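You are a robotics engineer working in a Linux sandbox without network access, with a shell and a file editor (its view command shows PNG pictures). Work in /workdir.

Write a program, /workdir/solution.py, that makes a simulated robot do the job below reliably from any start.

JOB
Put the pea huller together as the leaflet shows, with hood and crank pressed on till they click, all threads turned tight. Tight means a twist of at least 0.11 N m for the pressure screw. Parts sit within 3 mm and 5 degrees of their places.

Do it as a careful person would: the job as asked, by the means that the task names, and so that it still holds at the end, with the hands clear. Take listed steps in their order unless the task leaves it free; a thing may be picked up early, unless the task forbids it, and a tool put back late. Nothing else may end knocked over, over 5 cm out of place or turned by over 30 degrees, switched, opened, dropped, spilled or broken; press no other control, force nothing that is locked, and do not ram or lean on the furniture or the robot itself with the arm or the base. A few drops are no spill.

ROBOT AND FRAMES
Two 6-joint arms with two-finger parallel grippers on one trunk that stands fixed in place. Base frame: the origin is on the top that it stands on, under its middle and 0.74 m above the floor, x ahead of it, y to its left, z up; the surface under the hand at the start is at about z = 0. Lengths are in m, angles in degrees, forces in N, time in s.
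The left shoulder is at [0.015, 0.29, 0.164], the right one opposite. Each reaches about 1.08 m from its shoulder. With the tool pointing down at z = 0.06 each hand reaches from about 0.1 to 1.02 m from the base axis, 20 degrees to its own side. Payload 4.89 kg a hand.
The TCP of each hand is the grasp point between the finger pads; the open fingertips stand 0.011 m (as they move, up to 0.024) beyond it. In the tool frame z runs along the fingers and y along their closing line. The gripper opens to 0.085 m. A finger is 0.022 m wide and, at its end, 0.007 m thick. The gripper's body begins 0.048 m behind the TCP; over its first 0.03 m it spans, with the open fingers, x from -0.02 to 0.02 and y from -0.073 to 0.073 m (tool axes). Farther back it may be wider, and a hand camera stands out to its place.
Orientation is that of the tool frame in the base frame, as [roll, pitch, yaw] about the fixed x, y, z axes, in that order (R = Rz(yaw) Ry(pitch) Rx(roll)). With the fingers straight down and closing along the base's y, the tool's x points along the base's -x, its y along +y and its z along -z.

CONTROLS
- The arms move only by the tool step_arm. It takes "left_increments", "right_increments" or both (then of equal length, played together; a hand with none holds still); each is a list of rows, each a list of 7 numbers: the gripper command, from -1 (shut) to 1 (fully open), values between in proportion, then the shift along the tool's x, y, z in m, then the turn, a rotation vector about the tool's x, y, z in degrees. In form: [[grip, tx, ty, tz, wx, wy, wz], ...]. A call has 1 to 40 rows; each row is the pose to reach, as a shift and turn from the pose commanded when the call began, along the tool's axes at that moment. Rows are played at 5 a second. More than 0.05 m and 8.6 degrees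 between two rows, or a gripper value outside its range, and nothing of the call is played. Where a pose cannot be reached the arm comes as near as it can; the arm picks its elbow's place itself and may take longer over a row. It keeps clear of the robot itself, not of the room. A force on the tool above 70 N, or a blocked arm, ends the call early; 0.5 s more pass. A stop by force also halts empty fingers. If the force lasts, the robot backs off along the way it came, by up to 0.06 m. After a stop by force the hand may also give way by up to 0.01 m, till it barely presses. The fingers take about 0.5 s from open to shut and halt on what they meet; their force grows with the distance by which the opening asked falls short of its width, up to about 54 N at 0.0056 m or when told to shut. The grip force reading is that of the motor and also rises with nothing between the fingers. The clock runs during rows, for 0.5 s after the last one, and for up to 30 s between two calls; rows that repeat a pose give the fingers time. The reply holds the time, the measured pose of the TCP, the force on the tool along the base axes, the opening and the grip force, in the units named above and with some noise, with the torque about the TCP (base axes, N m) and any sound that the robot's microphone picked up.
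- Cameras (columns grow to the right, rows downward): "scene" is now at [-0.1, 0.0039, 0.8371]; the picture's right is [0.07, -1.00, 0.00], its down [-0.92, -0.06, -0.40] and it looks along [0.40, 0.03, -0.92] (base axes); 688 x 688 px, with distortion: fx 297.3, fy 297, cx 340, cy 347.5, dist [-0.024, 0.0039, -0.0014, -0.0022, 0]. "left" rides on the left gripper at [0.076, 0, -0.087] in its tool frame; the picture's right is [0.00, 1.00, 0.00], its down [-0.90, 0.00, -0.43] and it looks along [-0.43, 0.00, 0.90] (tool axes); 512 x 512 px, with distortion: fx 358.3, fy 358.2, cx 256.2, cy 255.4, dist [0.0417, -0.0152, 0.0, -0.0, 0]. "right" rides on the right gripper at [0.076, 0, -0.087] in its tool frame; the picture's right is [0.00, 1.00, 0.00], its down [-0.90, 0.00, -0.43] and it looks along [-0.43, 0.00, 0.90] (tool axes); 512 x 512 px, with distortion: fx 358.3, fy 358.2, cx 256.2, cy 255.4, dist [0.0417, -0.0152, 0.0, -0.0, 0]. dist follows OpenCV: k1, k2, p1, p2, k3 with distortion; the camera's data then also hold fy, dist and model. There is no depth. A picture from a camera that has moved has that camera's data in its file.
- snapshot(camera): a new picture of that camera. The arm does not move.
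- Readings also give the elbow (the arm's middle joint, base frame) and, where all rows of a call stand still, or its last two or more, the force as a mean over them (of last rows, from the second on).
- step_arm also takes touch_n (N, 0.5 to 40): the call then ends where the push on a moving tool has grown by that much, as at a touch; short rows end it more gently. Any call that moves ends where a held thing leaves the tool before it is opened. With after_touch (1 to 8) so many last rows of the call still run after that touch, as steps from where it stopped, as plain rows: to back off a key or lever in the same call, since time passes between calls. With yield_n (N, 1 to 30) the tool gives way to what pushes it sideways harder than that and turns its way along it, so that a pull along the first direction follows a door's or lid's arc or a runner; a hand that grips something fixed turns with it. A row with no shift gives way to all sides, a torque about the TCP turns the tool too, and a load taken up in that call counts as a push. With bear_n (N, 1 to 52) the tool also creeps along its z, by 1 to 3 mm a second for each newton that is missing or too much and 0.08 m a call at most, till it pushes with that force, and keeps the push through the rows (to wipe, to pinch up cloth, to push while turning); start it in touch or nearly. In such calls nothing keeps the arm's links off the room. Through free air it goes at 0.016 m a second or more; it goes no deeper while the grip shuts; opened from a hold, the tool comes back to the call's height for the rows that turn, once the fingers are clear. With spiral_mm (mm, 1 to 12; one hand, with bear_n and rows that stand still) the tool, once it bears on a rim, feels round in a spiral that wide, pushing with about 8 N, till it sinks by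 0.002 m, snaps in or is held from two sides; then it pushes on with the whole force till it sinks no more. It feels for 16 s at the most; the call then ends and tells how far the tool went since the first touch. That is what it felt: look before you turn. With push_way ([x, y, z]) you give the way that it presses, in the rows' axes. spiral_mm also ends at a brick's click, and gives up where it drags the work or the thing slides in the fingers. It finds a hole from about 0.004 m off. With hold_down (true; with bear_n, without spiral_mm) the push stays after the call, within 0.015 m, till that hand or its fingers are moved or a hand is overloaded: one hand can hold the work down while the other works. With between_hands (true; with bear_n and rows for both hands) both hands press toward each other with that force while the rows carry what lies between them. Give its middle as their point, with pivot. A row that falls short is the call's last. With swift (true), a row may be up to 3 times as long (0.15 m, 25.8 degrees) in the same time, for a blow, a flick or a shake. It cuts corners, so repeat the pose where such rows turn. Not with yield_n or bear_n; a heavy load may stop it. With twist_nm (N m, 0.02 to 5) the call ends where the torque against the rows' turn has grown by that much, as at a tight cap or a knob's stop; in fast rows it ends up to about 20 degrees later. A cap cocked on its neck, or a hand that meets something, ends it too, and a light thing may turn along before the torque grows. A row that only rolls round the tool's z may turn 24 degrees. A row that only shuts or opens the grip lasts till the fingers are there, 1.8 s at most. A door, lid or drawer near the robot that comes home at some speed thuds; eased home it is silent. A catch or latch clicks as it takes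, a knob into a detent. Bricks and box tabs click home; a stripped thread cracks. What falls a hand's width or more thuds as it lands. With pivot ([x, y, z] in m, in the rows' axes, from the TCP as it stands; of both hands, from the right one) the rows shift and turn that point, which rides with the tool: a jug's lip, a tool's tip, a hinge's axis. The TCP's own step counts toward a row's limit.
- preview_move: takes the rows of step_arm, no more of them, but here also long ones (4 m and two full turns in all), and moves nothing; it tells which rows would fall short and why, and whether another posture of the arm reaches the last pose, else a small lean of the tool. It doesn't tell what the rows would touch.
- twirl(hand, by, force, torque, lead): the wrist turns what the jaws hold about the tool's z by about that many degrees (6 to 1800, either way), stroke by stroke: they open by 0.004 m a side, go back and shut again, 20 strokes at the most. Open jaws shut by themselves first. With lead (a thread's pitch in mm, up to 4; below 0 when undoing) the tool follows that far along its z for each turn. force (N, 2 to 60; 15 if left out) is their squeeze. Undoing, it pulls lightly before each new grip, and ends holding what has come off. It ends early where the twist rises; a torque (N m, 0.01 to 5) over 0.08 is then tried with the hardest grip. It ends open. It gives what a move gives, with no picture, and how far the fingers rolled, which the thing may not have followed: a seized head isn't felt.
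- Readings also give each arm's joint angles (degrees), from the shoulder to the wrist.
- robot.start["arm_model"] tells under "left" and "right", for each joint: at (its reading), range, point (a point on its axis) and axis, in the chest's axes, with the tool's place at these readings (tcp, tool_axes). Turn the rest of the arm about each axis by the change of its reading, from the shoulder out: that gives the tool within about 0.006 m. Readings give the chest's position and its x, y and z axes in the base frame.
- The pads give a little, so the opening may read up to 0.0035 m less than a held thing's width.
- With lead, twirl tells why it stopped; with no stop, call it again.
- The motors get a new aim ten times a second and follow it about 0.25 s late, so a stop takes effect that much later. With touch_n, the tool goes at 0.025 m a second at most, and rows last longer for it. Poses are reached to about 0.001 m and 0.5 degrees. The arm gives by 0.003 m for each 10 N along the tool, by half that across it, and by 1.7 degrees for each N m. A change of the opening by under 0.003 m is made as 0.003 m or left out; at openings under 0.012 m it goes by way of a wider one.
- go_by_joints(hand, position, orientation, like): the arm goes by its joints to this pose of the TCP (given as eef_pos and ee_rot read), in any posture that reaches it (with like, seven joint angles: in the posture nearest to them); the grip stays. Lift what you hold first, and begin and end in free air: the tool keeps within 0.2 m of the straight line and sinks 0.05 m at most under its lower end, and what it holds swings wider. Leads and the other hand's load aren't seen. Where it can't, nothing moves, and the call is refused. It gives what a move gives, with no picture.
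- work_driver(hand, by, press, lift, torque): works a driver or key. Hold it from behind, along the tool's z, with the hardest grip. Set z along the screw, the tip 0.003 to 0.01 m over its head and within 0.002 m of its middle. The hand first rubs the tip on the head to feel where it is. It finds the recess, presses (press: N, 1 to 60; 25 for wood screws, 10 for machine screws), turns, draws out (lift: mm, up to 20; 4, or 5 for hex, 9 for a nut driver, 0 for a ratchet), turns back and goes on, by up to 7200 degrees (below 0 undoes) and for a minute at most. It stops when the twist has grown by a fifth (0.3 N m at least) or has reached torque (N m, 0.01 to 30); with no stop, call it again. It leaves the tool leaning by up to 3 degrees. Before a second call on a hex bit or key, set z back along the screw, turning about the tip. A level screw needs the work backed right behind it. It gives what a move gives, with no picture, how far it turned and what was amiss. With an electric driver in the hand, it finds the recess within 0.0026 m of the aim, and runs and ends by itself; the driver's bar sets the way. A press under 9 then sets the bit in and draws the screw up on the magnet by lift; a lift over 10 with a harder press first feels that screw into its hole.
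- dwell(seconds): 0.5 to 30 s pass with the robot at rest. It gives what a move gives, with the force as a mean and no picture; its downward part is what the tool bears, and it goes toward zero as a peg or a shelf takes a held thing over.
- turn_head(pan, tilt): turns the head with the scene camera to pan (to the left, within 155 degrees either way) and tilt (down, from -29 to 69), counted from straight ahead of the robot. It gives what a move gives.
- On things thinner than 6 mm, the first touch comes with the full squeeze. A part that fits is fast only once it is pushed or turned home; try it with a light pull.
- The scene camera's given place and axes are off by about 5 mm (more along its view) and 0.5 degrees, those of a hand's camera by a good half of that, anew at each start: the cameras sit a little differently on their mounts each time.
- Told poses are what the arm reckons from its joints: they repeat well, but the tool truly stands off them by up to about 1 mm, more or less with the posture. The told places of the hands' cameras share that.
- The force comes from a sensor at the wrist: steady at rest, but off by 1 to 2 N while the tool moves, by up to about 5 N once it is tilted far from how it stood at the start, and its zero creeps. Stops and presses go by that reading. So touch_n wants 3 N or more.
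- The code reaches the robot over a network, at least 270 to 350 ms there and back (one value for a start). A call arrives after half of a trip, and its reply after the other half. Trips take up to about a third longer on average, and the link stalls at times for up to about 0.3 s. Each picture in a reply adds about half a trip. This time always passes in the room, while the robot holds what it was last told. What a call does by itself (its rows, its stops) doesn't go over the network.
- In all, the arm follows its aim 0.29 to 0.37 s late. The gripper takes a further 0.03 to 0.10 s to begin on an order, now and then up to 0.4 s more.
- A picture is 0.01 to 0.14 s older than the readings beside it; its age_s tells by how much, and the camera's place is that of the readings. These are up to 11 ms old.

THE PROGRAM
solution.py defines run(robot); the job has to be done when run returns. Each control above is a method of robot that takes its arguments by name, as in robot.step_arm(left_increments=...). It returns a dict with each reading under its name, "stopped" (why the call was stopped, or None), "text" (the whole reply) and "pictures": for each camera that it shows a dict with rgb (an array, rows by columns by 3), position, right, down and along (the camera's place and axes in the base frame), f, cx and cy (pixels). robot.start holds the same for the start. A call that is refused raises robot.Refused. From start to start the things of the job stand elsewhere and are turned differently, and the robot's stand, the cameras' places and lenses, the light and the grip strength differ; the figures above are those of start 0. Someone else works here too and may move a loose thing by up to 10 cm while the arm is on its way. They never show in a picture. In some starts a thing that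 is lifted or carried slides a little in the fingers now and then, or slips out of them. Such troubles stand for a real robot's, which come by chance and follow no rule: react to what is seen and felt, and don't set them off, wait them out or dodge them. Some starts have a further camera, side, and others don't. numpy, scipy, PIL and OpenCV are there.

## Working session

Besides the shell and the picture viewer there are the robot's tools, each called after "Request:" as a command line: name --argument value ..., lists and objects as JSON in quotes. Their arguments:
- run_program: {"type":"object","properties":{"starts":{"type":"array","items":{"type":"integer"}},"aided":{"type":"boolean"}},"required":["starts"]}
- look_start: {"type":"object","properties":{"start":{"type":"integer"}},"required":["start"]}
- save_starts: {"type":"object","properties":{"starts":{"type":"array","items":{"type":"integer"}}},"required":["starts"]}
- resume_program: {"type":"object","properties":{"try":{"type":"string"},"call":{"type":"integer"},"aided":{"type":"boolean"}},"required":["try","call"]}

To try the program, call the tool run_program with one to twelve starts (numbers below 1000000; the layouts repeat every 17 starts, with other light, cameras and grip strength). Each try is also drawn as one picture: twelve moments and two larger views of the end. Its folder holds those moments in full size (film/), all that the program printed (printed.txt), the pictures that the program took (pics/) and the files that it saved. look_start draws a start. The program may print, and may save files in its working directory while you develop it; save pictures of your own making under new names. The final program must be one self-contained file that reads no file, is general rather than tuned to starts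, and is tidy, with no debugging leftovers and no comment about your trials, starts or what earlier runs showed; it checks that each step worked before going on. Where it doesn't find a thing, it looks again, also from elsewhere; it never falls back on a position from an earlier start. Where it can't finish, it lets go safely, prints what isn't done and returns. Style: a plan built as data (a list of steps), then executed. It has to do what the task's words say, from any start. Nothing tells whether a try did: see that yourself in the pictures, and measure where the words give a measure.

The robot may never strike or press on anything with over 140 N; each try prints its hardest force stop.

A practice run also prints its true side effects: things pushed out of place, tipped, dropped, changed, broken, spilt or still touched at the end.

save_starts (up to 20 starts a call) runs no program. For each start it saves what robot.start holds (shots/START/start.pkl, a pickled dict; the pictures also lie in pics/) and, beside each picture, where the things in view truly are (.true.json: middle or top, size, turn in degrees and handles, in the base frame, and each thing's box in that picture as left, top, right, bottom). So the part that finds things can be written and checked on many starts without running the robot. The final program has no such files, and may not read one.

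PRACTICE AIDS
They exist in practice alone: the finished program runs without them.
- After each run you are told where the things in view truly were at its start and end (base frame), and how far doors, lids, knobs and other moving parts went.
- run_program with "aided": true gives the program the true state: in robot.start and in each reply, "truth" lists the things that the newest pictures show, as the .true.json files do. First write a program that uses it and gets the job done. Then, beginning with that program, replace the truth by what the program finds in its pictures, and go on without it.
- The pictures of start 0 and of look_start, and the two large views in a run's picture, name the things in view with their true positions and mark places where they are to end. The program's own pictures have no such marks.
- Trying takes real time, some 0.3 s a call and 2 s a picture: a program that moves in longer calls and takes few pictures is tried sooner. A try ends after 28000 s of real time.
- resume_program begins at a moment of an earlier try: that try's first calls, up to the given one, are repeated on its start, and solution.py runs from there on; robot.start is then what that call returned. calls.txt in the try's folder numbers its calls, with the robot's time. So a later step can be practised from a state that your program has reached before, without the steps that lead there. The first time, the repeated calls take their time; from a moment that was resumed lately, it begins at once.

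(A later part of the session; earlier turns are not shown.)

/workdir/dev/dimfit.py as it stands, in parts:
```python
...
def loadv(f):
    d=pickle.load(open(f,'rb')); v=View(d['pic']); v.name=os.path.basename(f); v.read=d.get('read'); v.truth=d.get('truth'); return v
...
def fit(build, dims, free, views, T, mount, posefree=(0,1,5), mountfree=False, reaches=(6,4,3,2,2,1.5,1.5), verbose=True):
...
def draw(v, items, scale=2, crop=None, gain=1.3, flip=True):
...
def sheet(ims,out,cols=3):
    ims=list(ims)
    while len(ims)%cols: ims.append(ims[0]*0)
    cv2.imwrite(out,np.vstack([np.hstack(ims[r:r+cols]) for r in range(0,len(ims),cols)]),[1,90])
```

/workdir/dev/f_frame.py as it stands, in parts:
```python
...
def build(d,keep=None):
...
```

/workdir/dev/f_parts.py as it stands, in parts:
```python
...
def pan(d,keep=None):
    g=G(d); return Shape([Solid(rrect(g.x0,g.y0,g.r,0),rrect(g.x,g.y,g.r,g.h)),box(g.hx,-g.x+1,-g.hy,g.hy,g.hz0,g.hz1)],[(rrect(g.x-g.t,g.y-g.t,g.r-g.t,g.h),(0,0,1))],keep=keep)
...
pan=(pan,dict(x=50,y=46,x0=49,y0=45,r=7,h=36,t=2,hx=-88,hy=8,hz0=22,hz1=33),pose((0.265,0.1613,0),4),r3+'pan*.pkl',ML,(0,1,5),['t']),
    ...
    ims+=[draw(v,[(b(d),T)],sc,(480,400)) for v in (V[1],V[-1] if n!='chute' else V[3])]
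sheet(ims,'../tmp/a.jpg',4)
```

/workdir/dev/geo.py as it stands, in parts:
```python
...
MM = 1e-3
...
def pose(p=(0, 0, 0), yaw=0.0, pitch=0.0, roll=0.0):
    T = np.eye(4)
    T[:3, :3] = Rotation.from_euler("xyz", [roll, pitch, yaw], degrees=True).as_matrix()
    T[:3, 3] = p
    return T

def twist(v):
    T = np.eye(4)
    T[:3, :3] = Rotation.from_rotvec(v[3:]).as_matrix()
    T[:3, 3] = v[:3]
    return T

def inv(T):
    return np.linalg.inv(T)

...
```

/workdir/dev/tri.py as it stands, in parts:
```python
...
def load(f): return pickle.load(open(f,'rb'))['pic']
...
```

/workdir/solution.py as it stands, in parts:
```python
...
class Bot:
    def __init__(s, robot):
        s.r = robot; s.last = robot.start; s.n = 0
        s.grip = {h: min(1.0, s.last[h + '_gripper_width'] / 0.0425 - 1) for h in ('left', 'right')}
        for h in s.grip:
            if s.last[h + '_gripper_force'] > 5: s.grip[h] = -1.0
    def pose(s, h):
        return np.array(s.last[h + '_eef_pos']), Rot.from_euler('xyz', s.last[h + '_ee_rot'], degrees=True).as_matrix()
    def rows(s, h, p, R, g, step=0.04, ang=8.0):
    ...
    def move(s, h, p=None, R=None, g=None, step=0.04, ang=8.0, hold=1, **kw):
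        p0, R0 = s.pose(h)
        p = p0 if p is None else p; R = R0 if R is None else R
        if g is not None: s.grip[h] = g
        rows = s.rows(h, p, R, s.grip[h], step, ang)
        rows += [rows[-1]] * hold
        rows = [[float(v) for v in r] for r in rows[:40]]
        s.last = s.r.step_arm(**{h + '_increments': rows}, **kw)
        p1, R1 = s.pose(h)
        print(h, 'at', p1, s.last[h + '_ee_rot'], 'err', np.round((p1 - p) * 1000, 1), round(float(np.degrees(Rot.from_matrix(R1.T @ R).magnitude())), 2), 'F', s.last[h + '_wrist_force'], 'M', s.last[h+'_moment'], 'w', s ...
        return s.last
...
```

```bash
cd /workdir; cat > dev/lib1.py <<'EOF'
DOWN = np.diag([-1.0, 1.0, -1.0, 1.0])
BASE = {'left': np.array([0.06, 0.42]), 'right': np.array([0.06, -0.42])}
def tool(p, look=0.0, lean=0.0): return pose(p, look, -lean) @ DOWN
def wrap(a): return (a + 180) % 360 - 180
class Arm:
    def __init__(s, robot, h):
        s.r, s.h = robot, h; s.take(robot.start)
        s.g = -1.0 if s.squeeze > 5 else min(1.0, s.width / 0.0425 - 1)
    def take(s, r):
        s.last = r; h = s.h
        s.T = pose(r[h + '_eef_pos'], *r[h + '_ee_rot'][::-1]); s.width = r[h + '_gripper_width']; s.squeeze = r[h + '_gripper_force']
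        s.F = np.array(r[h + '_wrist_force']); s.M = np.array(r[h + '_moment'])
    def rows(s, path):
        rows = []; prev = np.zeros(3)
        for T in path:
            D = inv(s.T) @ T; w = Rotation.from_matrix(D[:3, :3]).as_rotvec(degrees=True); n = np.linalg.norm(w)
            if n > 1 and np.linalg.norm(w - 360 * w / n - prev) < np.linalg.norm(w - prev): w = w - 360 * w / n
            prev = w; rows.append([float(v) for v in (s.g, *D[:3, 3], *w)])
        return rows
    def report(s, tag, T=None):
        r = s.last
        extra = [l for l in r['text'].split('\n') if not l.startswith(('left_', 'right_', 'clock', 'chest', 'head', 'left joints', 'right joints'))]
        e = '' if T is None else f'err {np.round((s.T[:3,3]-T[:3,3])*1000,1)} {np.round(Rotation.from_matrix(s.T[:3,:3]@T[:3,:3].T).as_rotvec(degrees=True),1)}'
        print(f"{r['clock']:.0f} {tag} {s.h[0]} {np.round(s.T[:3,3]*1000,1)} {e} F {s.F} M {s.M} w {s.width*1000:.1f} {s.squeeze}", extra or '')
    def play(s, path, tag='', **kw):
        s.take(s.r.step_arm(**{s.h + '_increments': s.rows(path)}, **kw))
        if tag: s.report(tag, path[-1])
    def line(s, T, step=0.04, hold=1, tag='line', **kw):
        D = inv(s.T) @ T; w = Rotation.from_matrix(D[:3, :3]).as_rotvec()
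        n = int(max(np.linalg.norm(D[:3, 3]) / step, np.degrees(np.linalg.norm(w)) / 8)) + 1
        s.play([s.T @ twist(np.r_[D[:3, 3], w] * k / n) for k in range(1, n + 1)] + [T] * hold, tag, **kw)
    def shift(s, d, **kw): s.line(pose(np.array(d) * MM) @ s.T, **kw)
    def exact(s, T, tag='exact'):
        s.line(T, tag=''); s.line(T, tag=tag)
    def jaws(s, w, n=3):
        s.g = -1.0 if w <= 0 else min(1.0, w / 42.5 - 1); s.play([s.T] * n, 'jaws')
    def travel(s, T):
        h = s.h; p0, p = s.T[:3, 3], T[:3, 3]
        d0, d1 = p0[:2] - BASE[h], p[:2] - BASE[h]
        a0, a1 = np.degrees(np.arctan2(d0[1], d0[0])), np.degrees(np.arctan2(d1[1], d1[0]))
        r0, r1 = np.hypot(*d0), np.hypot(*d1); sg = 1 if h == 'left' else -1
        h0, h1 = a0 + sg * np.degrees(np.arcsin(min(1, 0.134 / r0))), a1 + sg * np.degrees(np.arcsin(min(1, 0.134 / r1)))
        e0, e1 = [Rotation.from_matrix((X @ DOWN)[:3, :3]).as_euler('xyz', degrees=True) for X in (s.T, T)]
        e0[2] = h0 + wrap(e0[2] - h0); e1[2] = h1 + wrap(e1[2] - h1)
        n = int(max(abs(a1 - a0) / 7, np.linalg.norm(e1 - e0) / 7.5, np.linalg.norm([np.radians(a1 - a0) * max(r0, r1), r1 - r0, p[2] - p0[2]]) / 0.045)) + 1
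        path = []
        for t in np.arange(1, n + 1) / n:
            a, r = np.radians(a0 + (a1 - a0) * t), r0 + (r1 - r0) * t
            path.append(pose([BASE[h][0] + r * np.cos(a), BASE[h][1] + r * np.sin(a), p0[2] + (p[2] - p0[2]) * t], *(e0 + (e1 - e0) * t)[::-1]) @ DOWN)
        while path:
            s.play(path[:20], '' if path[20:] else 'travel'); path = path[20:]
    def park(s):
        sg = 1 if s.h == 'left' else -1
        s.travel(tool([-0.27, sg * 0.78, 0.38], sg * 140))
    def snap(s, name, cam=None):
        cam = cam or s.h
        r = s.r.snapshot(camera=cam); pic = r['pictures'][cam]
        pickle.dump({'pic': pic, 'truth': r.get('truth'), 'read': {k: v for k, v in s.last.items() if k != 'pictures'}}, open(name + '.pkl', 'wb'))
        cv2.imwrite(name + '.png', pic['rgb'][:, :, ::-1])
def up(T, z): T = T.copy(); T[2, 3] = z; return T
def mm(*a): return np.array(a, float) * MM
def pick(a, G, w, name, z=0.22):
    a.g = w / 42.5 - 1
    a.travel(up(G, z)); a.line(pose(mm(0, 0, 40)) @ G, tag=''); a.line(pose(mm(0, 0, 40)) @ G, tag=''); a.snap(name + '_pre'); a.line(G, step=0.015); a.jaws(0); a.snap(name + '_grip')
    a.shift((0, 0, 30), step=0.01); a.line(up(G, z)); a.snap(name + '_held')
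def seat(a, P, name, above, over=4, touch=8):
    a.travel(up(P, 0.22)); a.exact(pose(mm(0, 0, above)) @ P); a.snap(name + '_above')
    a.line(pose(mm(0, 0, -over)) @ P, step=0.003, touch_n=touch, tag='seat'); a.snap(name + '_seat')
def leave(a, w, name):
    a.jaws(w); a.line(up(a.T, 0.22), step=0.02); a.snap(name + '_done')
F = pose((0.291, -0.0003, 0))
EOF
cat > dev/e5.py <<'EOF'
def run(robot):
    L, R = Arm(robot, 'left'), Arm(robot, 'right')
    R.park()
    g = tool(mm(-71, 0, 39), 0)
    pick(L, pose((0.2658, 0.1618, 0), 4.13) @ g, 45, 'pan')
    P = F @ pose(mm(-67.7, 0, 8)) @ g
    L.travel(up(pose(mm(-15, 0, 0)) @ P, 0.22)); L.line(pose(mm(-15, 0, 18)) @ P); L.exact(pose(mm(0, 0, 16)) @ P); L.snap('pan_above')
    L.line(pose(mm(0, 0, -4)) @ P, step=0.002, touch_n=5, tag='seat'); L.snap('pan_seat'); leave(L, 40, 'pan')
    L.park()
    g = tool(mm(0, 0, 16), 90)
    pick(R, pose((0.3014, -0.2382, 0.023), -4.5) @ g, 50, 'white')
    seat(R, F @ pose(mm(0, 0, 81)) @ g, 'white', 68); leave(R, 44, 'white')
    pick(R, pose((0.3648, -0.2433, 0.023), -4.8) @ g, 50, 'black')
    seat(R, F @ pose(mm(0, 0, 111)) @ g, 'black', 38); leave(R, 44, 'black')
    g = tool(mm(0, 0, 39), 0)
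    pick(R, pose((0.4281, -0.2825, 0), 69.5) @ g, 45, 'block1')
    seat(R, F @ pose(mm(0, -57, 117)) @ g, 'block1', 25); leave(R, 34, 'block1')
    R.park()
    g = tool(mm(0, 0, 39), 0)
    pick(L, pose((0.213, -0.363, 0), 21 - 180) @ g, 45, 'block2')
    seat(L, F @ pose(mm(0, 57, 117)) @ g, 'block2', 25); leave(L, 34, 'block2')
    L.park()
    g = tool(mm(-24, 0, 47.5), 180)
    pick(R, pose((0.2436, 0.3469, 0), 187.5) @ g, 40, 'chute', 0.2)
    seat(R, F @ pose(mm(-34, 0, 68)) @ g, 'chute', 24); leave(R, 30, 'chute')
    R.travel(tool([0.27, -0.05, 0.3], 90, 15)); R.snap('v1')
    R.park()
    g = tool(mm(0, 0, 28), -90)
    pick(L, pose((0.3924, 0.3425, 0), -4.16) @ g, 76, 'hood')
EOF
cat dev/geo.py dev/lib1.py dev/e5.py > solution.py
```

```text
(no output)
```

Request:
run_program --starts '[0]' --aided true

```text
start 0: the program crashed; ended at 169 s after 88 calls; force stops 1, the hardest at 70 N; side effects: none; picture: runs/006_start0/film.png
truly, at the start (base frame, m): pea pan middle [0.246, 0.16, 0.018], turned -86.0 degrees; white drive roller middle [0.299, -0.25, 0.023], turned 70.0 degrees; black rubber roller middle [0.364, -0.243, 0.023], turned 11.0 degrees; bearing block middle [0.213, -0.363, 0.015], turned 111.0 degrees; bearing block middle [0.428, -0.282, 0.015], turned -21.0 degrees; feed chute middle [0.262, 0.349, 0.019], turned 98.0 degrees; huller hood middle [0.392, 0.342, 0.013], turned 86.0 degrees; pressure screw middle [0.441, -0.356, 0.014], turned 170.0 degrees; huller crank middle [0.159, -0.176, 0.01], turned 15.0 degrees; huller leaflet middle [0.56, 0.096, 0.133], turned -89.0 degrees; roller rest middle [0.332, -0.24, 0.007], turned -94.0 degrees; screw holder middle [0.315, -0.365, 0.009], turned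 0.0 degrees
truly, at the end (base frame, m): pea pan middle [0.202, 0.001, 0.026], turned -90.0 degrees; white drive roller middle [0.289, -0.011, 0.08], turned 0.0 degrees; black rubber roller middle [0.29, 0.0, 0.11], turned 180.0 degrees; bearing block middle [0.213, -0.363, 0.015], turned 111.0 degrees; bearing block middle [0.29, -0.057, 0.131], turned -90.0 degrees; feed chute middle [0.262, 0.349, 0.019], turned 98.0 degrees; huller hood middle [0.392, 0.342, 0.013], turned 86.0 degrees; pressure screw middle [0.081, -0.276, 0.014], turned -21.0 degrees; pressure screw middle [0.441, -0.356, 0.014], turned 170.0 degrees; huller crank middle [0.159, -0.176, 0.01], turned 15.0 degrees; huller leaflet middle [0.56, 0.096, 0.133], turned -89.0 degrees
129 jaws r [ 428.9 -282.8   39.8] err [0.  0.  0.2] [0. 0. 0.] F [-0.3 -0.3  0.4] M [ 0.04 -0.01  0.01] w 20.7 54.0 
131 line r [ 428.5 -282.1   69.8] err [-0.4  0.7  0. ] [0. 0. 0.] F [-0.2  0.1 -1.1] M [-0.01 -0.04  0.  ] w 20.7 54.1 
133 line r [ 427.8 -282.3  219.5] err [-0.3  0.2 -0.5] [-0.4 -0.1  0. ] F [ 0.6  0.6 -0.8] M [-0.09  0.08  0.01] w 20.7 53.8 
136 travel r [290.6 -57.5 220.9] err [-0.4 -0.2  0.9] [0.2 0.1 0.1] F [ 0.2 -0.1 -0.5] M [0.02 0.01 0.  ] w 20.7 53.4 
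139 exact r [290.6 -57.3 180.7] err [-0.4  0.  -0.3] [-0. -0.  0.] F [ 0.4  0.2 -0.5] M [-0.04  0.04  0.02] w 20.7 53.5 
143 seat r [291.2 -56.8 155.8] err [0.2 0.5 3.8] [-0.1 -0.   0. ] F [0.1 0.6 0.3] M [-0.05  0.01  0.  ] w 20.7 53.7 ["stopped in row 11 (right hand): the force on the tool changed by as much as was asked; the commanded pose now lies on the row's line, as far along as the tool got"]
145 jaws r [291.1 -56.8 155.8] err [-0.1  0.   0. ] [0.1 0.  0. ] F [0.1 0.  0.6] M [0.02 0.01 0.01] w 33.9 0.1 
147 line r [291.2 -57.1 219.8] err [ 0.1 -0.3 -0.2] [0. 0. 0.] F [0.5 0.2 0. ] M [-0.02  0.07  0.  ] w 33.9 0.1 
157 travel r [-270.  -779.9  379.8] err [ 0.   0.1 -0.2] [ 0.  -0.4 -0.1] F [0.4 0.  0. ] M [0.02 0.07 0.01] w 33.9 0.0 
Traceback (most recent call last):
  File "solution.py", line 248, in run
    pick(L, pose((0.213, -0.363, 0), 21 - 180) @ g, 45, 'block2')
    ~~~~^^^^^^^^^^^^^^^^^^^^^^^^^^^^^^^^^^^^^^^^^^^^^^^^^^^^^^^^^
  File "solution.py", line 221, in pick
    a.travel(up(G, z)); a.line(pose(mm(0, 0, 40)) @ G, tag=''); a.line(pose(mm(0, 0, 40)) @ G, tag=''); a.snap(name + '_pre'); a.line(G, step=0.015); a.jaws(0); a.snap(name + '_grip')
    ~~~~~~~~^^^^^^^^^^
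  File "solution.py", line 208, in travel
    s.play(path[:20], '' if path[20:] else 'travel'); path = path[20:]
    ~~~~~~^^^^^^^^^^^^^^^^^^^^^^^^^^^^^^^^^^^^^^^^^^
  File "solution.py", line 183, in play
    s.take(s.r.step_arm(**{s.h + '_increments': s.rows(path)}, **kw))
           ~~~~~~~~~~~~^^^^^^^^^^^^^^^^^^^^^^^^^^^^^^^^^^^^^^^^^^^^^
Refused: row 1 steps farther than a row can; nothing moved
```

```bash
cd /workdir; grep -v "^ \|Trace" runs/006_start0/printed.txt | cut -c1-230 | head -46; tail -4 runs/006_start0/calls.txt; python3 dev/mont.py runs/006_start0/{pan_grip,pan_above,pan_done,white_held,white_above,black_done,block1_grip,block1_above}.png -o tmp/a.jpg -c 4 -s 0.8 -g 1.2
```

```text
9 travel r [-269.9 -782.3  380.4] err [ 0.1 -2.3  0.4] [-0.1  0.1  0.2] F [0.7 0.1 0.3] M [-0.02  0.1   0.01] w 85.1 0.0 
12 travel l [195.  156.5 219.1] err [ 0.  -0.2 -0.9] [ 0.  -0.2 -0.2] F [-0.2  0.  -0.2] M [ 0.01 -0.03  0.02] w 45.1 0.0 
18 line l [194.7 156.5  39. ] err [-0.3 -0.2  0. ] [ 0.2  0.1 -0. ] F [-0.1  0.2  0.2] M [-0.03 -0.01  0.02] w 45.1 0.1 
19 jaws l [194.7 156.6  39.1] err [0.  0.1 0.1] [-0.1  0.1  0. ] F [-0.3  0.2  0. ] M [-0.03  0.04  0.02] w 17.6 53.7 
22 line l [194.  156.5  69. ] err [-0.7 -0.1 -0.1] [ 0.1  0.  -0. ] F [-0.1 -0.5 -1.9] M [ 0.06  0.07 -0.02] w 17.6 53.3 
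24 line l [195.  157.5 219.8] err [ 0.   0.8 -0.2] [-0.3 -0.1 -0. ] F [ 0.   0.7 -1.8] M [-0.11  0.06  0.  ] w 17.6 53.6 
26 travel l [136.7  -0.9 219.3] err [-0.6 -0.6 -0.7] [-0.1 -0.  -0. ] F [ 0.3  0.6 -1.4] M [-0.1   0.15 -0.01] w 17.6 53.2 
28 line l [138.2   0.6  65.3] err [0.9 0.9 0.3] [-0.1  0.  -0.2] F [-0.1  0.1 -0.8] M [-0.06  0.04 -0.03] w 17.9 54.1 
31 exact l [150.1   0.   63.1] err [-2.2  0.3  0.1] [0.2 0.1 0.1] F [-17.9   1.3   1.4] M [ 0.04 -0.13  0.05] w 17.9 53.4 
34 seat l [152.8  -0.1  43.3] err [0.5 0.2 0.3] [-0.1 -0.4  0.1] F [-14.6   1.7   1.1] M [-0.09 -0.32  0.03] w 17.9 53.1 
38 jaws l [152.8   0.   42.8] err [ 0.   0.1 -0.5] [-0.   0.1 -0. ] F [-0.3  0.6  0.4] M [-0.1  -0.03  0.01] w 40.9 0.0 
40 line l [157.3   0.5 220.8] err [4.5 0.5 0.8] [-0.2  0.4 -0. ] F [ 0.   0.  -0.8] M [0.   0.01 0.  ] w 40.9 0.1 
51 travel l [-269.4  777.7  381.9] err [ 0.6 -2.3  1.9] [ 0.4  0.2 -0. ] F [ 0.5  0.1 -0.2] M [-0.01  0.09 -0.01] w 40.9 0.0 
60 travel r [ 301.3 -238.4  218.9] err [-0.1 -0.2 -1.1] [-0.  -0.1  0.1] F [ 0.4 -0.3 -0.3] M [0.05 0.04 0.01] w 50.1 0.0 
66 line r [ 300.8 -239.1   38.7] err [-0.6 -0.9 -0.3] [-0.3  0.3 -0.2] F [0.1 0.  0. ] M [-0.01  0.01  0.02] w 50.1 0.1 
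68 jaws r [ 300.7 -239.1   38.8] err [-0.1  0.   0.1] [0. 0. 0.] F [-1.  -0.7  1.6] M [-0.01 -0.02  0.  ] w 30.0 53.3 
70 line r [ 300.6 -239.1   69.3] err [-0.1  0.   0.5] [0. 0. 0.] F [ 0.5 -0.3 -2.1] M [0.05 0.08 0.  ] w 30.0 54.3 
72 line r [ 301.4 -238.1  220.2] err [0.  0.1 0.2] [-0.1  0.  -0.2] F [ 0.3  0.  -1.8] M [0.   0.04 0.  ] w 30.0 53.7 
75 travel r [290.4   0.  219.7] err [-0.6  0.3 -0.3] [-0.1 -0.   0.1] F [ 0.5  0.2 -2.6] M [-0.02  0.07  0.01] w 30.0 53.4 
78 exact r [290.7  -0.9 165. ] err [-0.3 -0.6  0. ] [-0.   0.   0.1] F [ 0.6  0.2 -1.6] M [-0.03  0.08  0.02] w 30.0 52.9 
84 seat r [290.8  -0.2  96. ] err [-0.2  0.1  3. ] [-0.1 -0.   0.1] F [ 0.  -0.1 -1.7] M [ 0.   -0.02  0.02] w 30.0 53.5 ["stopped in row 26 (right hand): the force on the tool changed by as much as was asked; the commanded pose n
86 jaws r [290.9  -0.1  96.3] err [0.1 0.1 0.3] [ 0.1  0.  -0. ] F [ 0.2 -0.1  0.7] M [-0.01  0.02  0.02] w 43.7 0.1 
89 line r [290.8  -0.3 220. ] err [-0.1 -0.2  0. ] [ 0.  -0.1  0. ] F [ 0.8 -0.1  0.2] M [0.02 0.1  0.  ] w 43.7 0.1 
92 travel r [ 364.6 -242.7  219.8] err [-0.2  0.6 -0.2] [-0.  -0.1  0. ] F [0.4 0.  0.3] M [0.   0.05 0.01] w 49.6 0.1 
97 line r [ 365.2 -242.5   39. ] err [0.4 0.8 0. ] [-0.2  0.   0. ] F [0.4 0.3 0.4] M [-0.04  0.06  0.01] w 49.6 0.0 
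99 jaws r [ 365.1 -243.    39.2] err [-0.1 -0.5  0.2] [0. 0. 0.] F [-0.2 -0.7  0.6] M [0.02 0.05 0.03] w 30.0 53.9 
101 line r [ 364.5 -243.1   69.6] err [-0.6 -0.1  0.4] [ 0.   0.1 -0. ] F [ 0.6 -0.2 -1.9] M [0.03 0.07 0.01] w 30.0 53.3 
103 line r [ 365.2 -243.1  219.3] err [ 0.4  0.2 -0.7] [-0.2  0.1 -0. ] F [ 0.6  0.4 -2. ] M [-0.06  0.09 -0.01] w 30.0 53.5 
106 travel r [290.8  -0.3 220.2] err [-0.2  0.   0.2] [ 0.3 -0.2 -0. ] F [ 0.4  0.2 -1.6] M [-0.01  0.06  0.01] w 30.0 53.6 
109 exact r [292.   -0.1 165. ] err [1.  0.2 0. ] [0.2 0.4 0. ] F [ 0.3 -0.1 -1.6] M [0.02 0.03 0.01] w 30.0 53.4 
114 seat r [290.9  -0.1 126.2] err [-0.1  0.2  3.2] [-0.1 -0.2  0. ] F [ 0.   0.3 -1.3] M [-0.05  0.    0.02] w 30.0 53.7 ["stopped in row 16 (right hand): the force on the tool changed by as much as was asked; the commanded pose 
116 jaws r [291.   -0.1 126.2] err [0.1 0.  0. ] [ 0.1 -0.  -0. ] F [0.3 0.1 0.2] M [-0.03  0.04  0.02] w 44.8 0.0 
118 line r [290.9  -0.  219.8] err [-0.1  0.1 -0.2] [ 0.  -0.  -0.1] F [ 0.2 -0.2  0.1] M [0.02 0.02 0.  ] w 44.8 0.0 
121 travel r [ 428.  -282.   220.7] err [-0.1  0.5  0.7] [0.  0.  0.2] F [ 0.3 -0.2 -0.1] M [0.03 0.05 0.01] w 44.8 0.1 
127 line r [ 428.9 -282.8   39.6] err [ 0.8 -0.3  0.6] [0.1 0.1 0. ] F [ 0.1 -0.1  0.3] M [0.01 0.01 0.01] w 44.8 0.0 
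129 jaws r [ 428.9 -282.8   39.8] err [0.  0.  0.2] [0. 0. 0.] F [-0.3 -0.3  0.4] M [ 0.04 -0.01  0.01] w 20.7 54.0 
131 line r [ 428.5 -282.1   69.8] err [-0.4  0.7  0. ] [0. 0. 0.] F [-0.2  0.1 -1.1] M [-0.01 -0.04  0.  ] w 20.7 54.1 
133 line r [ 427.8 -282.3  219.5] err [-0.3  0.2 -0.5] [-0.4 -0.1  0. ] F [ 0.6  0.6 -0.8] M [-0.09  0.08  0.01] w 20.7 53.8 
136 travel r [290.6 -57.5 220.9] err [-0.4 -0.2  0.9] [0.2 0.1 0.1] F [ 0.2 -0.1 -0.5] M [0.02 0.01 0.  ] w 20.7 53.4 
139 exact r [290.6 -57.3 180.7] err [-0.4  0.  -0.3] [-0. -0.  0.] F [ 0.4  0.2 -0.5] M [-0.04  0.04  0.02] w 20.7 53.5 
143 seat r [291.2 -56.8 155.8] err [0.2 0.5 3.8] [-0.1 -0.   0. ] F [0.1 0.6 0.3] M [-0.05  0.01  0.  ] w 20.7 53.7 ["stopped in row 11 (right hand): the force on the tool changed by as much as was asked; the commanded pose now li
145 jaws r [291.1 -56.8 155.8] err [-0.1  0.   0. ] [0.1 0.  0. ] F [0.1 0.  0.6] M [0.02 0.01 0.01] w 33.9 0.1 
147 line r [291.2 -57.1 219.8] err [ 0.1 -0.3 -0.2] [0. 0. 0.] F [0.5 0.2 0. ] M [-0.02  0.07  0.  ] w 33.9 0.1 
157 travel r [-270.  -779.9  379.8] err [ 0.   0.1 -0.2] [ 0.  -0.4 -0.1] F [0.4 0.  0. ] M [0.02 0.07 0.01] w 33.9 0.0 
Refused: row 1 steps farther than a row can; nothing moved
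84 156.9 s step_arm
85 161.9 s step_arm
86 166.9 s step_arm
87 168.3 s step_arm
```

View /workdir/tmp/a.jpg

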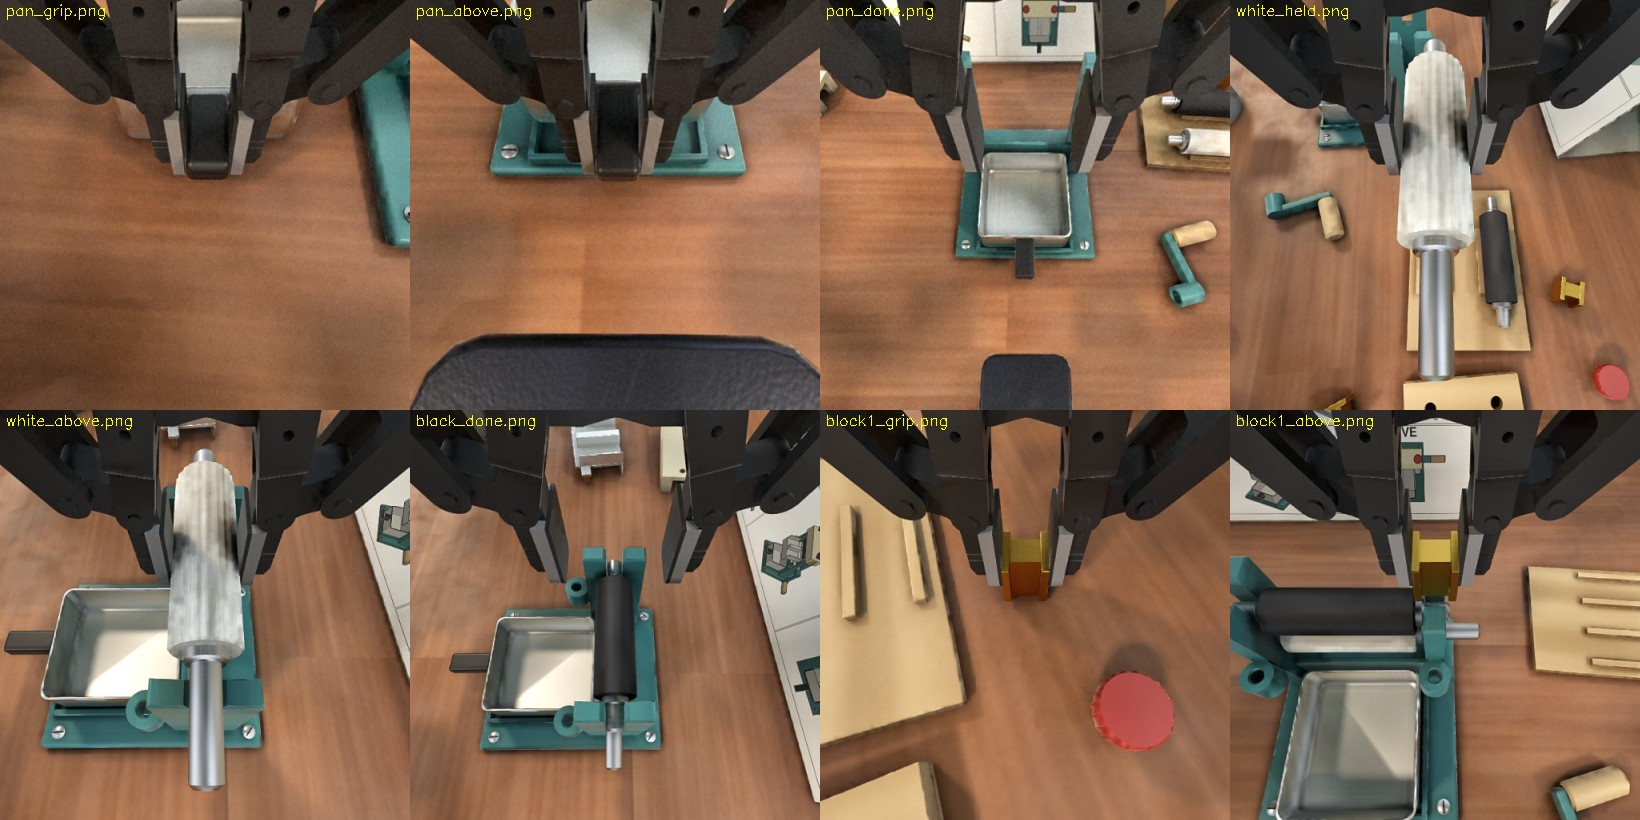

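```bash
cd /workdir/dev; sed -i 's/^ims=\[\]$/if __name__!="__main__": sys.argv=[0]; J0=J; J={}\nims=[]/; s/^sheet(ims/if ims: sheet(ims/' f_parts.py; cat > t1.py <<'EOF'
from f_parts import *
import f_frame
CAM=pose((0.0764,0,-0.0866),90,0,-25.5)
d,TF,_=pickle.load(open('frame_left.fit','rb')); FR=f_frame.build(d)
P=pan(dict(x=50,y=46,x0=48.5,y0=44.5,r=7.5,h=36,t=2,hx=-87.5,hy=8.5,hz0=23.5,hz1=33))
r='../runs/006_start0/'
v=loadv(r+'pan_grip.pkl'); v.T=v.told@ML; H=inv(v.told@inv(CAM))@pose((0.2658,0.1618,0),4.13)
ims=[]
for n in ('pan_grip','pan_held','pan_above'):
    v=loadv(r+n+'.pkl'); v.T=v.told@ML; ims.append(draw(v,[(P,v.told@inv(CAM)@H)],2,None,2.0)[0:560,260:760])
v=loadv(r+'pan_done.pkl'); 
_,T,_=fit(pan,dict(x=50,y=46,x0=48.5,y0=44.5,r=7.5,h=36,t=2,hx=-87.5,hy=8.5,hz0=23.5,hz1=33),[],[v],TF@pose((-0.069,0,0.008)),ML); print((inv(TF)@T)[:3,3])
ims.append(draw(v,[(P,T),(FR,TF)],2.5,None,1.6)[200:760,390:890])
sheet(ims,'../tmp/a.jpg',4)
EOF
python3 t1.py
```

```text
{}
pose [0.2224 0.001  0.008 ] [0.     0.     0.1852] mount [ 1.2298 -0.8805 -0.6936] [-0.1667  0.1352 -0.1686] rms 0.3833982593234228
[-0.0683  0.0011  0.008 ]
```

View /workdir/tmp/a.jpg

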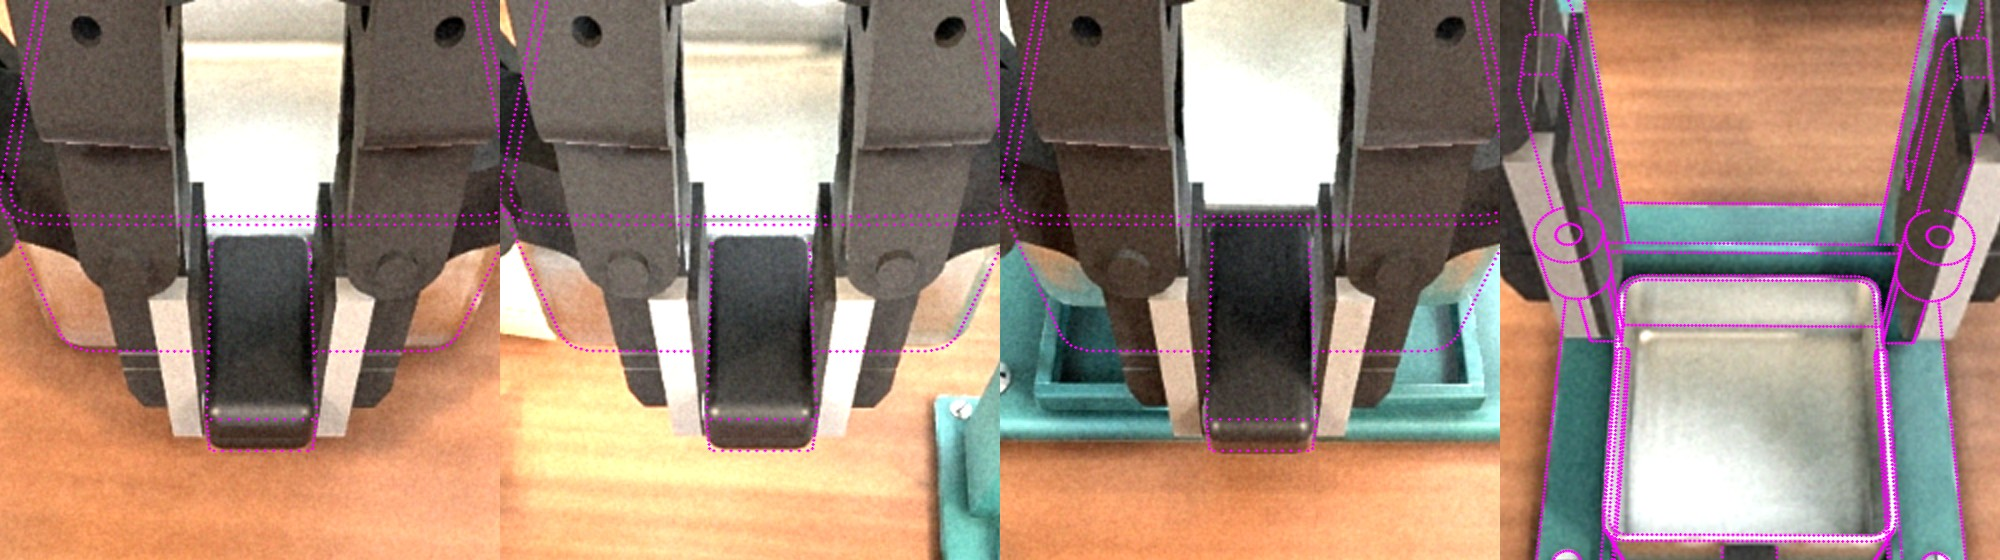

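```bash
cd /workdir; python3 - <<'EOF'
s=open('dev/lib1.py').read()
old=s[s.index("        n = int(max(abs(a1 - a0) / 7"):s.index("        while path:")]
new='''        t = np.linspace(0, 1, 400); a = np.radians(a0 + (a1 - a0) * t)
        r = np.minimum(r0 + (r1 - r0) * t, (max(p0[0], p[0], 0.38) - 0.06) / np.maximum(np.cos(a), 1e-3))
        X = np.c_[BASE[h][0] + r * np.cos(a), BASE[h][1] + r * np.sin(a), p0[2] + (p[2] - p0[2]) * t]
        cost = np.r_[0, np.cumsum(np.maximum(np.linalg.norm(np.diff(X, axis=0), axis=1) / 0.04, max(np.linalg.norm(e1 - e0), abs(a1 - a0)) / 399 / 7.5))] + 1e-6 * t
        n = int(cost[-1]) + 1
        path = [pose([np.interp(u, t, c) for c in X.T], *(e0 + (e1 - e0) * u)[::-1]) @ DOWN for u in np.interp(np.arange(1, n + 1) / n * cost[-1], cost, t)]
'''
s=s.replace(old,new).replace("F = pose((0.291, -0.0003, 0))","F = pose((0.2909, -0.0002, 0))")
open('dev/lib1.py','w').write(s)
EOF
cat > dev/e6.py <<'EOF'
def run(robot):
    L, R = Arm(robot, 'left'), Arm(robot, 'right')
    g = tool(mm(0, 0, 39), 0)
    pick(L, pose((0.213, -0.363, 0), 21 - 180) @ g, 45, 'block2', 0.2)
    seat(L, F @ pose(mm(0, 57, 116)) @ g, 'block2', 25); leave(L, 34, 'block2')
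    L.park()
    g = tool(mm(-24, 0, 47.5), 180)
    pick(R, pose((0.2436, 0.3469, 0), 187.5) @ g, 40, 'chute', 0.2)
    seat(R, F @ pose(mm(-34, 0, 68)) @ g, 'chute', 24); leave(R, 30, 'chute')
    R.travel(tool([0.27, -0.05, 0.27], 90, 15)); R.snap('v1')
    R.travel(tool([0.3, -0.3, 0.3], 90, 0))
    g = tool(mm(0, 0, 28), -90)
    pick(L, pose((0.3924, 0.3425, 0), -4.16) @ g, 76, 'hood')
    L.travel(tool([0.3, 0.0, 0.40], -90))
    for k, (p, look, lean) in enumerate((([0.3, -0.16, 0.33], 90, 65), ([0.27, -0.15, 0.33], 75, 65))):
        R.travel(tool(p, look, lean)); R.snap(f'under{k}')
    R.travel(tool([0.3, -0.35, 0.3], 90, 0))
    P = F @ pose(mm(0, 0, 122)) @ g
    L.travel(up(P, 0.22)); L.exact(pose(mm(0, 0, 30)) @ P); L.snap('hood_above')
    L.line(P, step=0.002, touch_n=6, tag='seat'); L.snap('hood_seat')
    for k in range(14):
        L.shift((0, 0, -1.5), hold=2)
        if L.F[2] > 50: break
    L.snap('hood_press'); leave(L, 76, 'hood')
EOF
cat dev/geo.py dev/lib1.py dev/e6.py > solution.py; sed -n 82,85p runs/006_start0/calls.txt
```

```text
82 147.4 s snapshot
83 152.5 s step_arm
84 156.9 s step_arm
85 161.9 s step_arm
```

Request:
resume_program --try "runs/006_start0" --call 84 --aided true

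```text
start 0: the program ran to its end; ended at 328 s after 90 calls; force stops 0; side effects: none; picture: runs/007_start0/film.png
truly, at the start (base frame, m): pea pan middle [0.246, 0.16, 0.018], turned -86.0 degrees; white drive roller middle [0.299, -0.25, 0.023], turned 70.0 degrees; black rubber roller middle [0.364, -0.243, 0.023], turned 11.0 degrees; bearing block middle [0.213, -0.363, 0.015], turned 111.0 degrees; bearing block middle [0.428, -0.282, 0.015], turned -21.0 degrees; feed chute middle [0.262, 0.349, 0.019], turned 98.0 degrees; huller hood middle [0.392, 0.342, 0.013], turned 86.0 degrees; pressure screw middle [0.441, -0.356, 0.014], turned 170.0 degrees; huller crank middle [0.159, -0.176, 0.01], turned 15.0 degrees; huller leaflet middle [0.56, 0.096, 0.133], turned -89.0 degrees; roller rest middle [0.332, -0.24, 0.007], turned -94.0 degrees; screw holder middle [0.315, -0.365, 0.009], turned 0.0 degrees
truly, at the end (base frame, m): pea pan middle [0.202, 0.001, 0.026], turned -90.0 degrees; white drive roller middle [0.289, -0.011, 0.08], turned 0.0 degrees; black rubber roller middle [0.29, 0.0, 0.11], turned 180.0 degrees; bearing block middle [0.29, 0.057, 0.131], turned -90.0 degrees; bearing block middle [0.29, -0.057, 0.131], turned -90.0 degrees; feed chute middle [0.235, 0.0, 0.086], turned -90.0 degrees; huller hood middle [0.29, 0.0, 0.142], turned 90.0 degrees; pressure screw middle [0.081, -0.276, 0.014], turned -21.0 degrees; pressure screw middle [0.441, -0.356, 0.014], turned 170.0 degrees; huller crank middle [0.159, -0.176, 0.01], turned 15.0 degrees; screw holder middle [0.315, -0.365, 0.009], turned 0.0 degrees; huller leaflet middle [0.56, 0.096, 0.133], turned -89.0 degrees; roller rest middle [0.333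, -0.24, 0.007], turned -94.0 degrees
.8 0.5 1.4] [-0.2  0.  -0.1] F [ 0.9  0.2 -0.2] M [-0.04  0.13  0.  ] w 30.0 0.0 
294 travel l [290.8  -0.1 221. ] err [-0.1  0.1  1. ] [ 0.1 -0.  -0.1] F [ 0.2  0.4 -2.1] M [-0.07  0.04  0.01] w 56.0 53.7 
297 exact l [291.    0.1 179.8] err [ 0.1  0.3 -0.2] [ 0.1  0.1 -0.1] F [ 0.1  0.2 -1.8] M [-0.04  0.02  0.01] w 56.0 52.9 
300 seat l [291.   -0.  172.6] err [ 0.1  0.2 22.6] [-0.7  0.2 -0.2] F [-0.3  0.2 -1.4] M [-0.09 -0.03  0.01] w 56.0 53.3 ["stopped in row 7 (left hand): the force on the tool changed by as much as was asked; the commanded pose now lies on the row's line, as far along as the tool got"]
302 line l [290.8  -0.2 171.3] err [-0.2 -0.2  0.2] [ 0.5 -0.  -0. ] F [ 0.   0.4 -2.1] M [-0.07  0.01  0.  ] w 56.0 53.2 
303 line l [290.7  -0.1 169.8] err [-0.1  0.1  0. ] [0. 0. 0.] F [ 0.   0.  -1.7] M [-0.01  0.03  0.  ] w 56.0 53.4 
305 line l [290.9   0.1 168.3] err [0.2 0.2 0. ] [0. 0. 0.] F [ 0.4  0.3 -1.6] M [-0.05  0.06  0.  ] w 56.0 53.6 
306 line l [290.8   0.1 166.5] err [-0.1  0.  -0.3] [0. 0. 0.] F [ 0.1  0.2 -1.6] M [-0.04  0.03  0.01] w 56.0 53.0 
308 line l [290.9   0.1 165.3] err [0.1 0.  0.3] [0. 0. 0.] F [ 0.   0.2 -1.5] M [-0.05  0.01  0.02] w 56.0 53.2 
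310 line l [290.9   0.  163.5] err [ 0.  -0.1 -0.3] [0. 0. 0.] F [-0.4  0.  -2.2] M [-0.02 -0.05  0.02] w 56.0 53.1 
311 line l [290.8   0.1 162.4] err [-0.1  0.1  0.4] [0. 0. 0.] F [-0.2  0.6 -2. ] M [-0.08 -0.02  0.01] w 56.0 53.5 
313 line l [290.8  -0.1 160.9] err [ 0.  -0.2  0. ] [0. 0. 0.] F [-0.3  0.1 -2.1] M [-0.02 -0.02  0.02] w 56.0 53.5 
314 line l [290.3   0.2 159.3] err [-0.5  0.3 -0.1] [ 0.1  0.1 -0. ] F [-1.5  1.1 -2. ] M [0.   0.09 0.01] w 56.0 52.8 
316 line l [290.4   0.1 158.3] err [ 0.1 -0.1  0.5] [ 0.1 -0.1  0. ] F [-0.6  0.8 -0.1] M [-0.01 -0.01  0.01] w 56.0 53.4 
318 line l [290.4   0.2 158.1] err [0.  0.1 1.3] [ 0.1 -0.   0. ] F [-0.3  0.6  2.4] M [0.09 0.   0.01] w 56.0 53.7 
319 line l [290.4   0.1 158. ] err [ 0.  -0.1  1.4] [ 0.1 -0.   0. ] F [-1.1  0.6  5.7] M [ 0.17 -0.02  0.02] w 56.0 53.3 
321 line l [290.4   0.  158. ] err [ 0.  -0.1  1.5] [0. 0. 0.] F [-2.1  1.5 10.2] M [ 0.18 -0.01  0.01] w 56.0 53.4 
322 line l [290.4   0.  157.9] err [0.  0.  1.4] [0. 0. 0.] F [-2.1  2.4 13.2] M [0.16 0.08 0.02] w 56.0 53.4 
326 jaws l [290.3   0.  158. ] err [-0.1  0.   0.1] [0. 0. 0.] F [ 0.1  0.5 -0.1] M [-0.08  0.01  0.02] w 76.4 0.2 
328 line l [290.3   0.3 214.2] err [ 0.   0.3 -5.8] [-0.5 -0.   0.5] F [ 0.  -0.4 -0.7] M [0.04 0.01 0.  ] w 76.4 0.1
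```

```bash
cd /workdir; cut -c1-200 runs/007_start0/printed.txt | head -32; python3 dev/mont.py runs/007_start0/{block2_grip,chute_grip,chute_above,v1,hood_grip,under0,hood_above,hood_done}.png -o tmp/a.jpg -c 4 -s 0.9 -g 1.2
```

```text
171 travel l [ 213.2 -362.4  201. ] err [0.2 0.6 1. ] [-0.  -0.2  0.2] F [ 0.1  0.5 -0.8] M [-0.07  0.04  0.  ] w 44.8 0.1 
177 line l [ 212.9 -362.8   38.7] err [-0.1  0.2 -0.3] [0.1 0.  0.1] F [-0.2  0.8  0. ] M [-0.13 -0.03  0.01] w 44.8 0.1 
178 jaws l [ 212.8 -362.8   39.1] err [-0.1  0.   0.4] [0. 0. 0.] F [-0.1  0.4  0.9] M [-0.01  0.    0.01] w 20.7 54.1 
181 line l [ 212.8 -363.    68.8] err [ 0.  -0.2 -0.3] [0. 0. 0.] F [ 0.1 -0.1 -1.5] M [ 0.01  0.02 -0.02] w 20.7 53.9 
183 line l [ 213.3 -362.7  199.9] err [ 0.3  0.3 -0.1] [0.1 0.  0.1] F [ 0.2 -0.2 -1.5] M [ 0.01  0.04 -0.01] w 20.7 53.8 
189 travel l [290.9  55.9 219.9] err [-0.  -0.9 -0.1] [-0.  -0.1 -0.3] F [ 0.   0.  -1.4] M [-0.01 -0.01  0.01] w 20.7 53.5 
192 exact l [291.   57.  180.1] err [0.1 0.2 0.1] [0.2 0.2 0.1] F [-0.3  0.3 -0.6] M [-0.05 -0.04  0.01] w 20.7 53.1 
196 seat l [289.7  57.2 154.9] err [-1.2  0.4  3.9] [-0.2 -0.1  0.1] F [ 0.  -0.3  0.3] M [0.01 0.03 0.01] w 20.7 53.4 ["stopped in row 11 (left hand): the force on the tool changed by as much as was 
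198 jaws l [289.7  57.2 154.9] err [0. 0. 0.] [0. 0. 0.] F [-0.1  0.1 -0.4] M [-0.03 -0.01  0.02] w 33.9 0.1 
200 line l [289.6  57.1 219.9] err [-0.1 -0.1 -0.1] [0. 0. 0.] F [ 0.6  0.3 -0.7] M [-0.06  0.09 -0.02] w 33.9 0.1 
210 travel l [-270.   778.7  381. ] err [ 0.  -1.3  1. ] [ 0.2  0.1 -0.1] F [ 0.   0.3 -0.9] M [-0.05  0.01  0.  ] w 33.9 0.0 
223 travel r [268.8 350.1 201.6] err [1.4 0.1 1.6] [ 0.1 -0.3 -0.2] F [ 0.  -0.2 -0.1] M [0.03 0.   0.01] w 40.0 0.1 
229 line r [267.2 350.7  47.9] err [-0.2  0.7  0.4] [ 0.  -0.1 -0.1] F [ 0.5 -0.3  0.1] M [0.04 0.07 0.01] w 40.0 0.1 
230 jaws r [267.2 350.6  47.8] err [ 0.  -0.1 -0.1] [0. 0. 0.] F [ 0.2 -1.2  1.9] M [-0.03  0.05 -0.01] w 12.0 54.3 
233 line r [267.1 350.4  78.4] err [-0.1 -0.2  0.6] [0. 0. 0.] F [ 0.3 -0.1 -1.2] M [0.01 0.04 0.  ] w 12.0 53.5 
235 line r [267.2 350.3 199.9] err [-0.2  0.3 -0.1] [ 0.  -0.1 -0.1] F [ 0.  -0.1 -1. ] M [ 0.02 -0.01  0.  ] w 12.0 53.7 
242 travel r [233.2   0.2 220.2] err [0.3 0.4 0.2] [-0.1 -0.3  0.1] F [ 0.8  0.  -1.6] M [ 0.01  0.12 -0.01] w 12.0 53.9 
245 exact r [233.   -1.  139.8] err [ 0.1 -0.8  0.3] [-0.  -0.2 -0.3] F [ 0.8 -0.6 -0.7] M [0.08 0.12 0.  ] w 12.0 53.6 
249 seat r [231.8  -0.1 116.2] err [-1.1  0.1  4.7] [ 0.  -0.2  0.2] F [-0.2 -0.4  1.6] M [-0.21  0.01 -0.03] w 12.0 53.8 ["stopped in row 11 (right hand): the force on the tool changed by as much as 
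251 jaws r [231.8  -0.1 116.2] err [0. 0. 0.] [0. 0. 0.] F [ 0.3 -0.1 -0.1] M [0.02 0.04 0.01] w 30.0 0.0 
254 line r [231.9  -0.1 219.9] err [ 0.1  0.  -0.1] [0. 0. 0.] F [-0.1 -0.2 -0.2] M [ 0.02 -0.01 -0.01] w 30.0 0.0 
258 travel r [270.  -50.1 270.3] err [ 0.  -0.1  0.3] [ 0.1  0.1 -0.1] F [-0.4  0.8 -1.3] M [-0.06 -0.04 -0.04] w 30.0 0.1 
260 travel r [ 299.8 -299.4  300.6] err [-0.2  0.6  0.6] [-0.  -0.1 -0.1] F [0.8 0.1 0.3] M [-0.02  0.13  0.01] w 30.0 0.0 
269 travel l [393.1 342.3 221.3] err [ 0.7 -0.2  1.3] [-0.2 -0.5  0.2] F [ 0.   0.5 -0.7] M [-0.09  0.    0.  ] w 76.4 0.0 
274 line l [392.9 343.   28.6] err [0.5 0.5 0.6] [0.  0.2 0.3] F [-0.1  0.3  0. ] M [-0.05  0.    0.  ] w 76.4 0.0 
276 jaws l [392.7 342.9  28.6] err [-0.2 -0.1  0. ] [ 0.   0.1 -0.1] F [-0.3  0.7 -0.3] M [-0.15  0.09 -0.03] w 56.0 53.4 
278 line l [392.7 342.9  58.8] err [0.  0.  0.2] [0. 0. 0.] F [ 0.3  0.2 -2.7] M [-0.04  0.06 -0.02] w 56.0 53.2 
280 line l [391.3 343.7 219.9] err [-1.1  1.2 -0.1] [-0.2 -0.3  0.2] F [-0.1  0.2 -3. ] M [-0.02  0.   -0.01] w 56.0 53.1 
284 travel l [298.9  -0.7 399.2] err [-1.1 -0.7 -0.8] [-0.  -0.1 -0.1] F [ 0.3  0.2 -1.8] M [-0.03  0.06 -0.02] w 56.0 53.0 
287 travel r [ 300.5 -160.   329.9] err [ 0.5 -0.  -0.1] [-0.5 -0.2  0. ] F [-4.   1.9 -3.7] M [ 0.35 -0.23 -0.66] w 30.0 0.1 
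289 travel r [ 269.1 -150.3  329.2] err [-0.9 -0.3 -0.8] [ 0.6 -0.1 -0. ] F [-5.   1.9 -3. ] M [ 0.26 -0.37 -0.83] w 30.0 0.0 
292 travel r [ 300.8 -349.5  301.4] err [0.8 0.5 1.4] [-0.2  0.  -0.1] F [ 0.9  0.2 -0.2] M [-0.04  0.13  0.  ] w 30.0 0.0 
```

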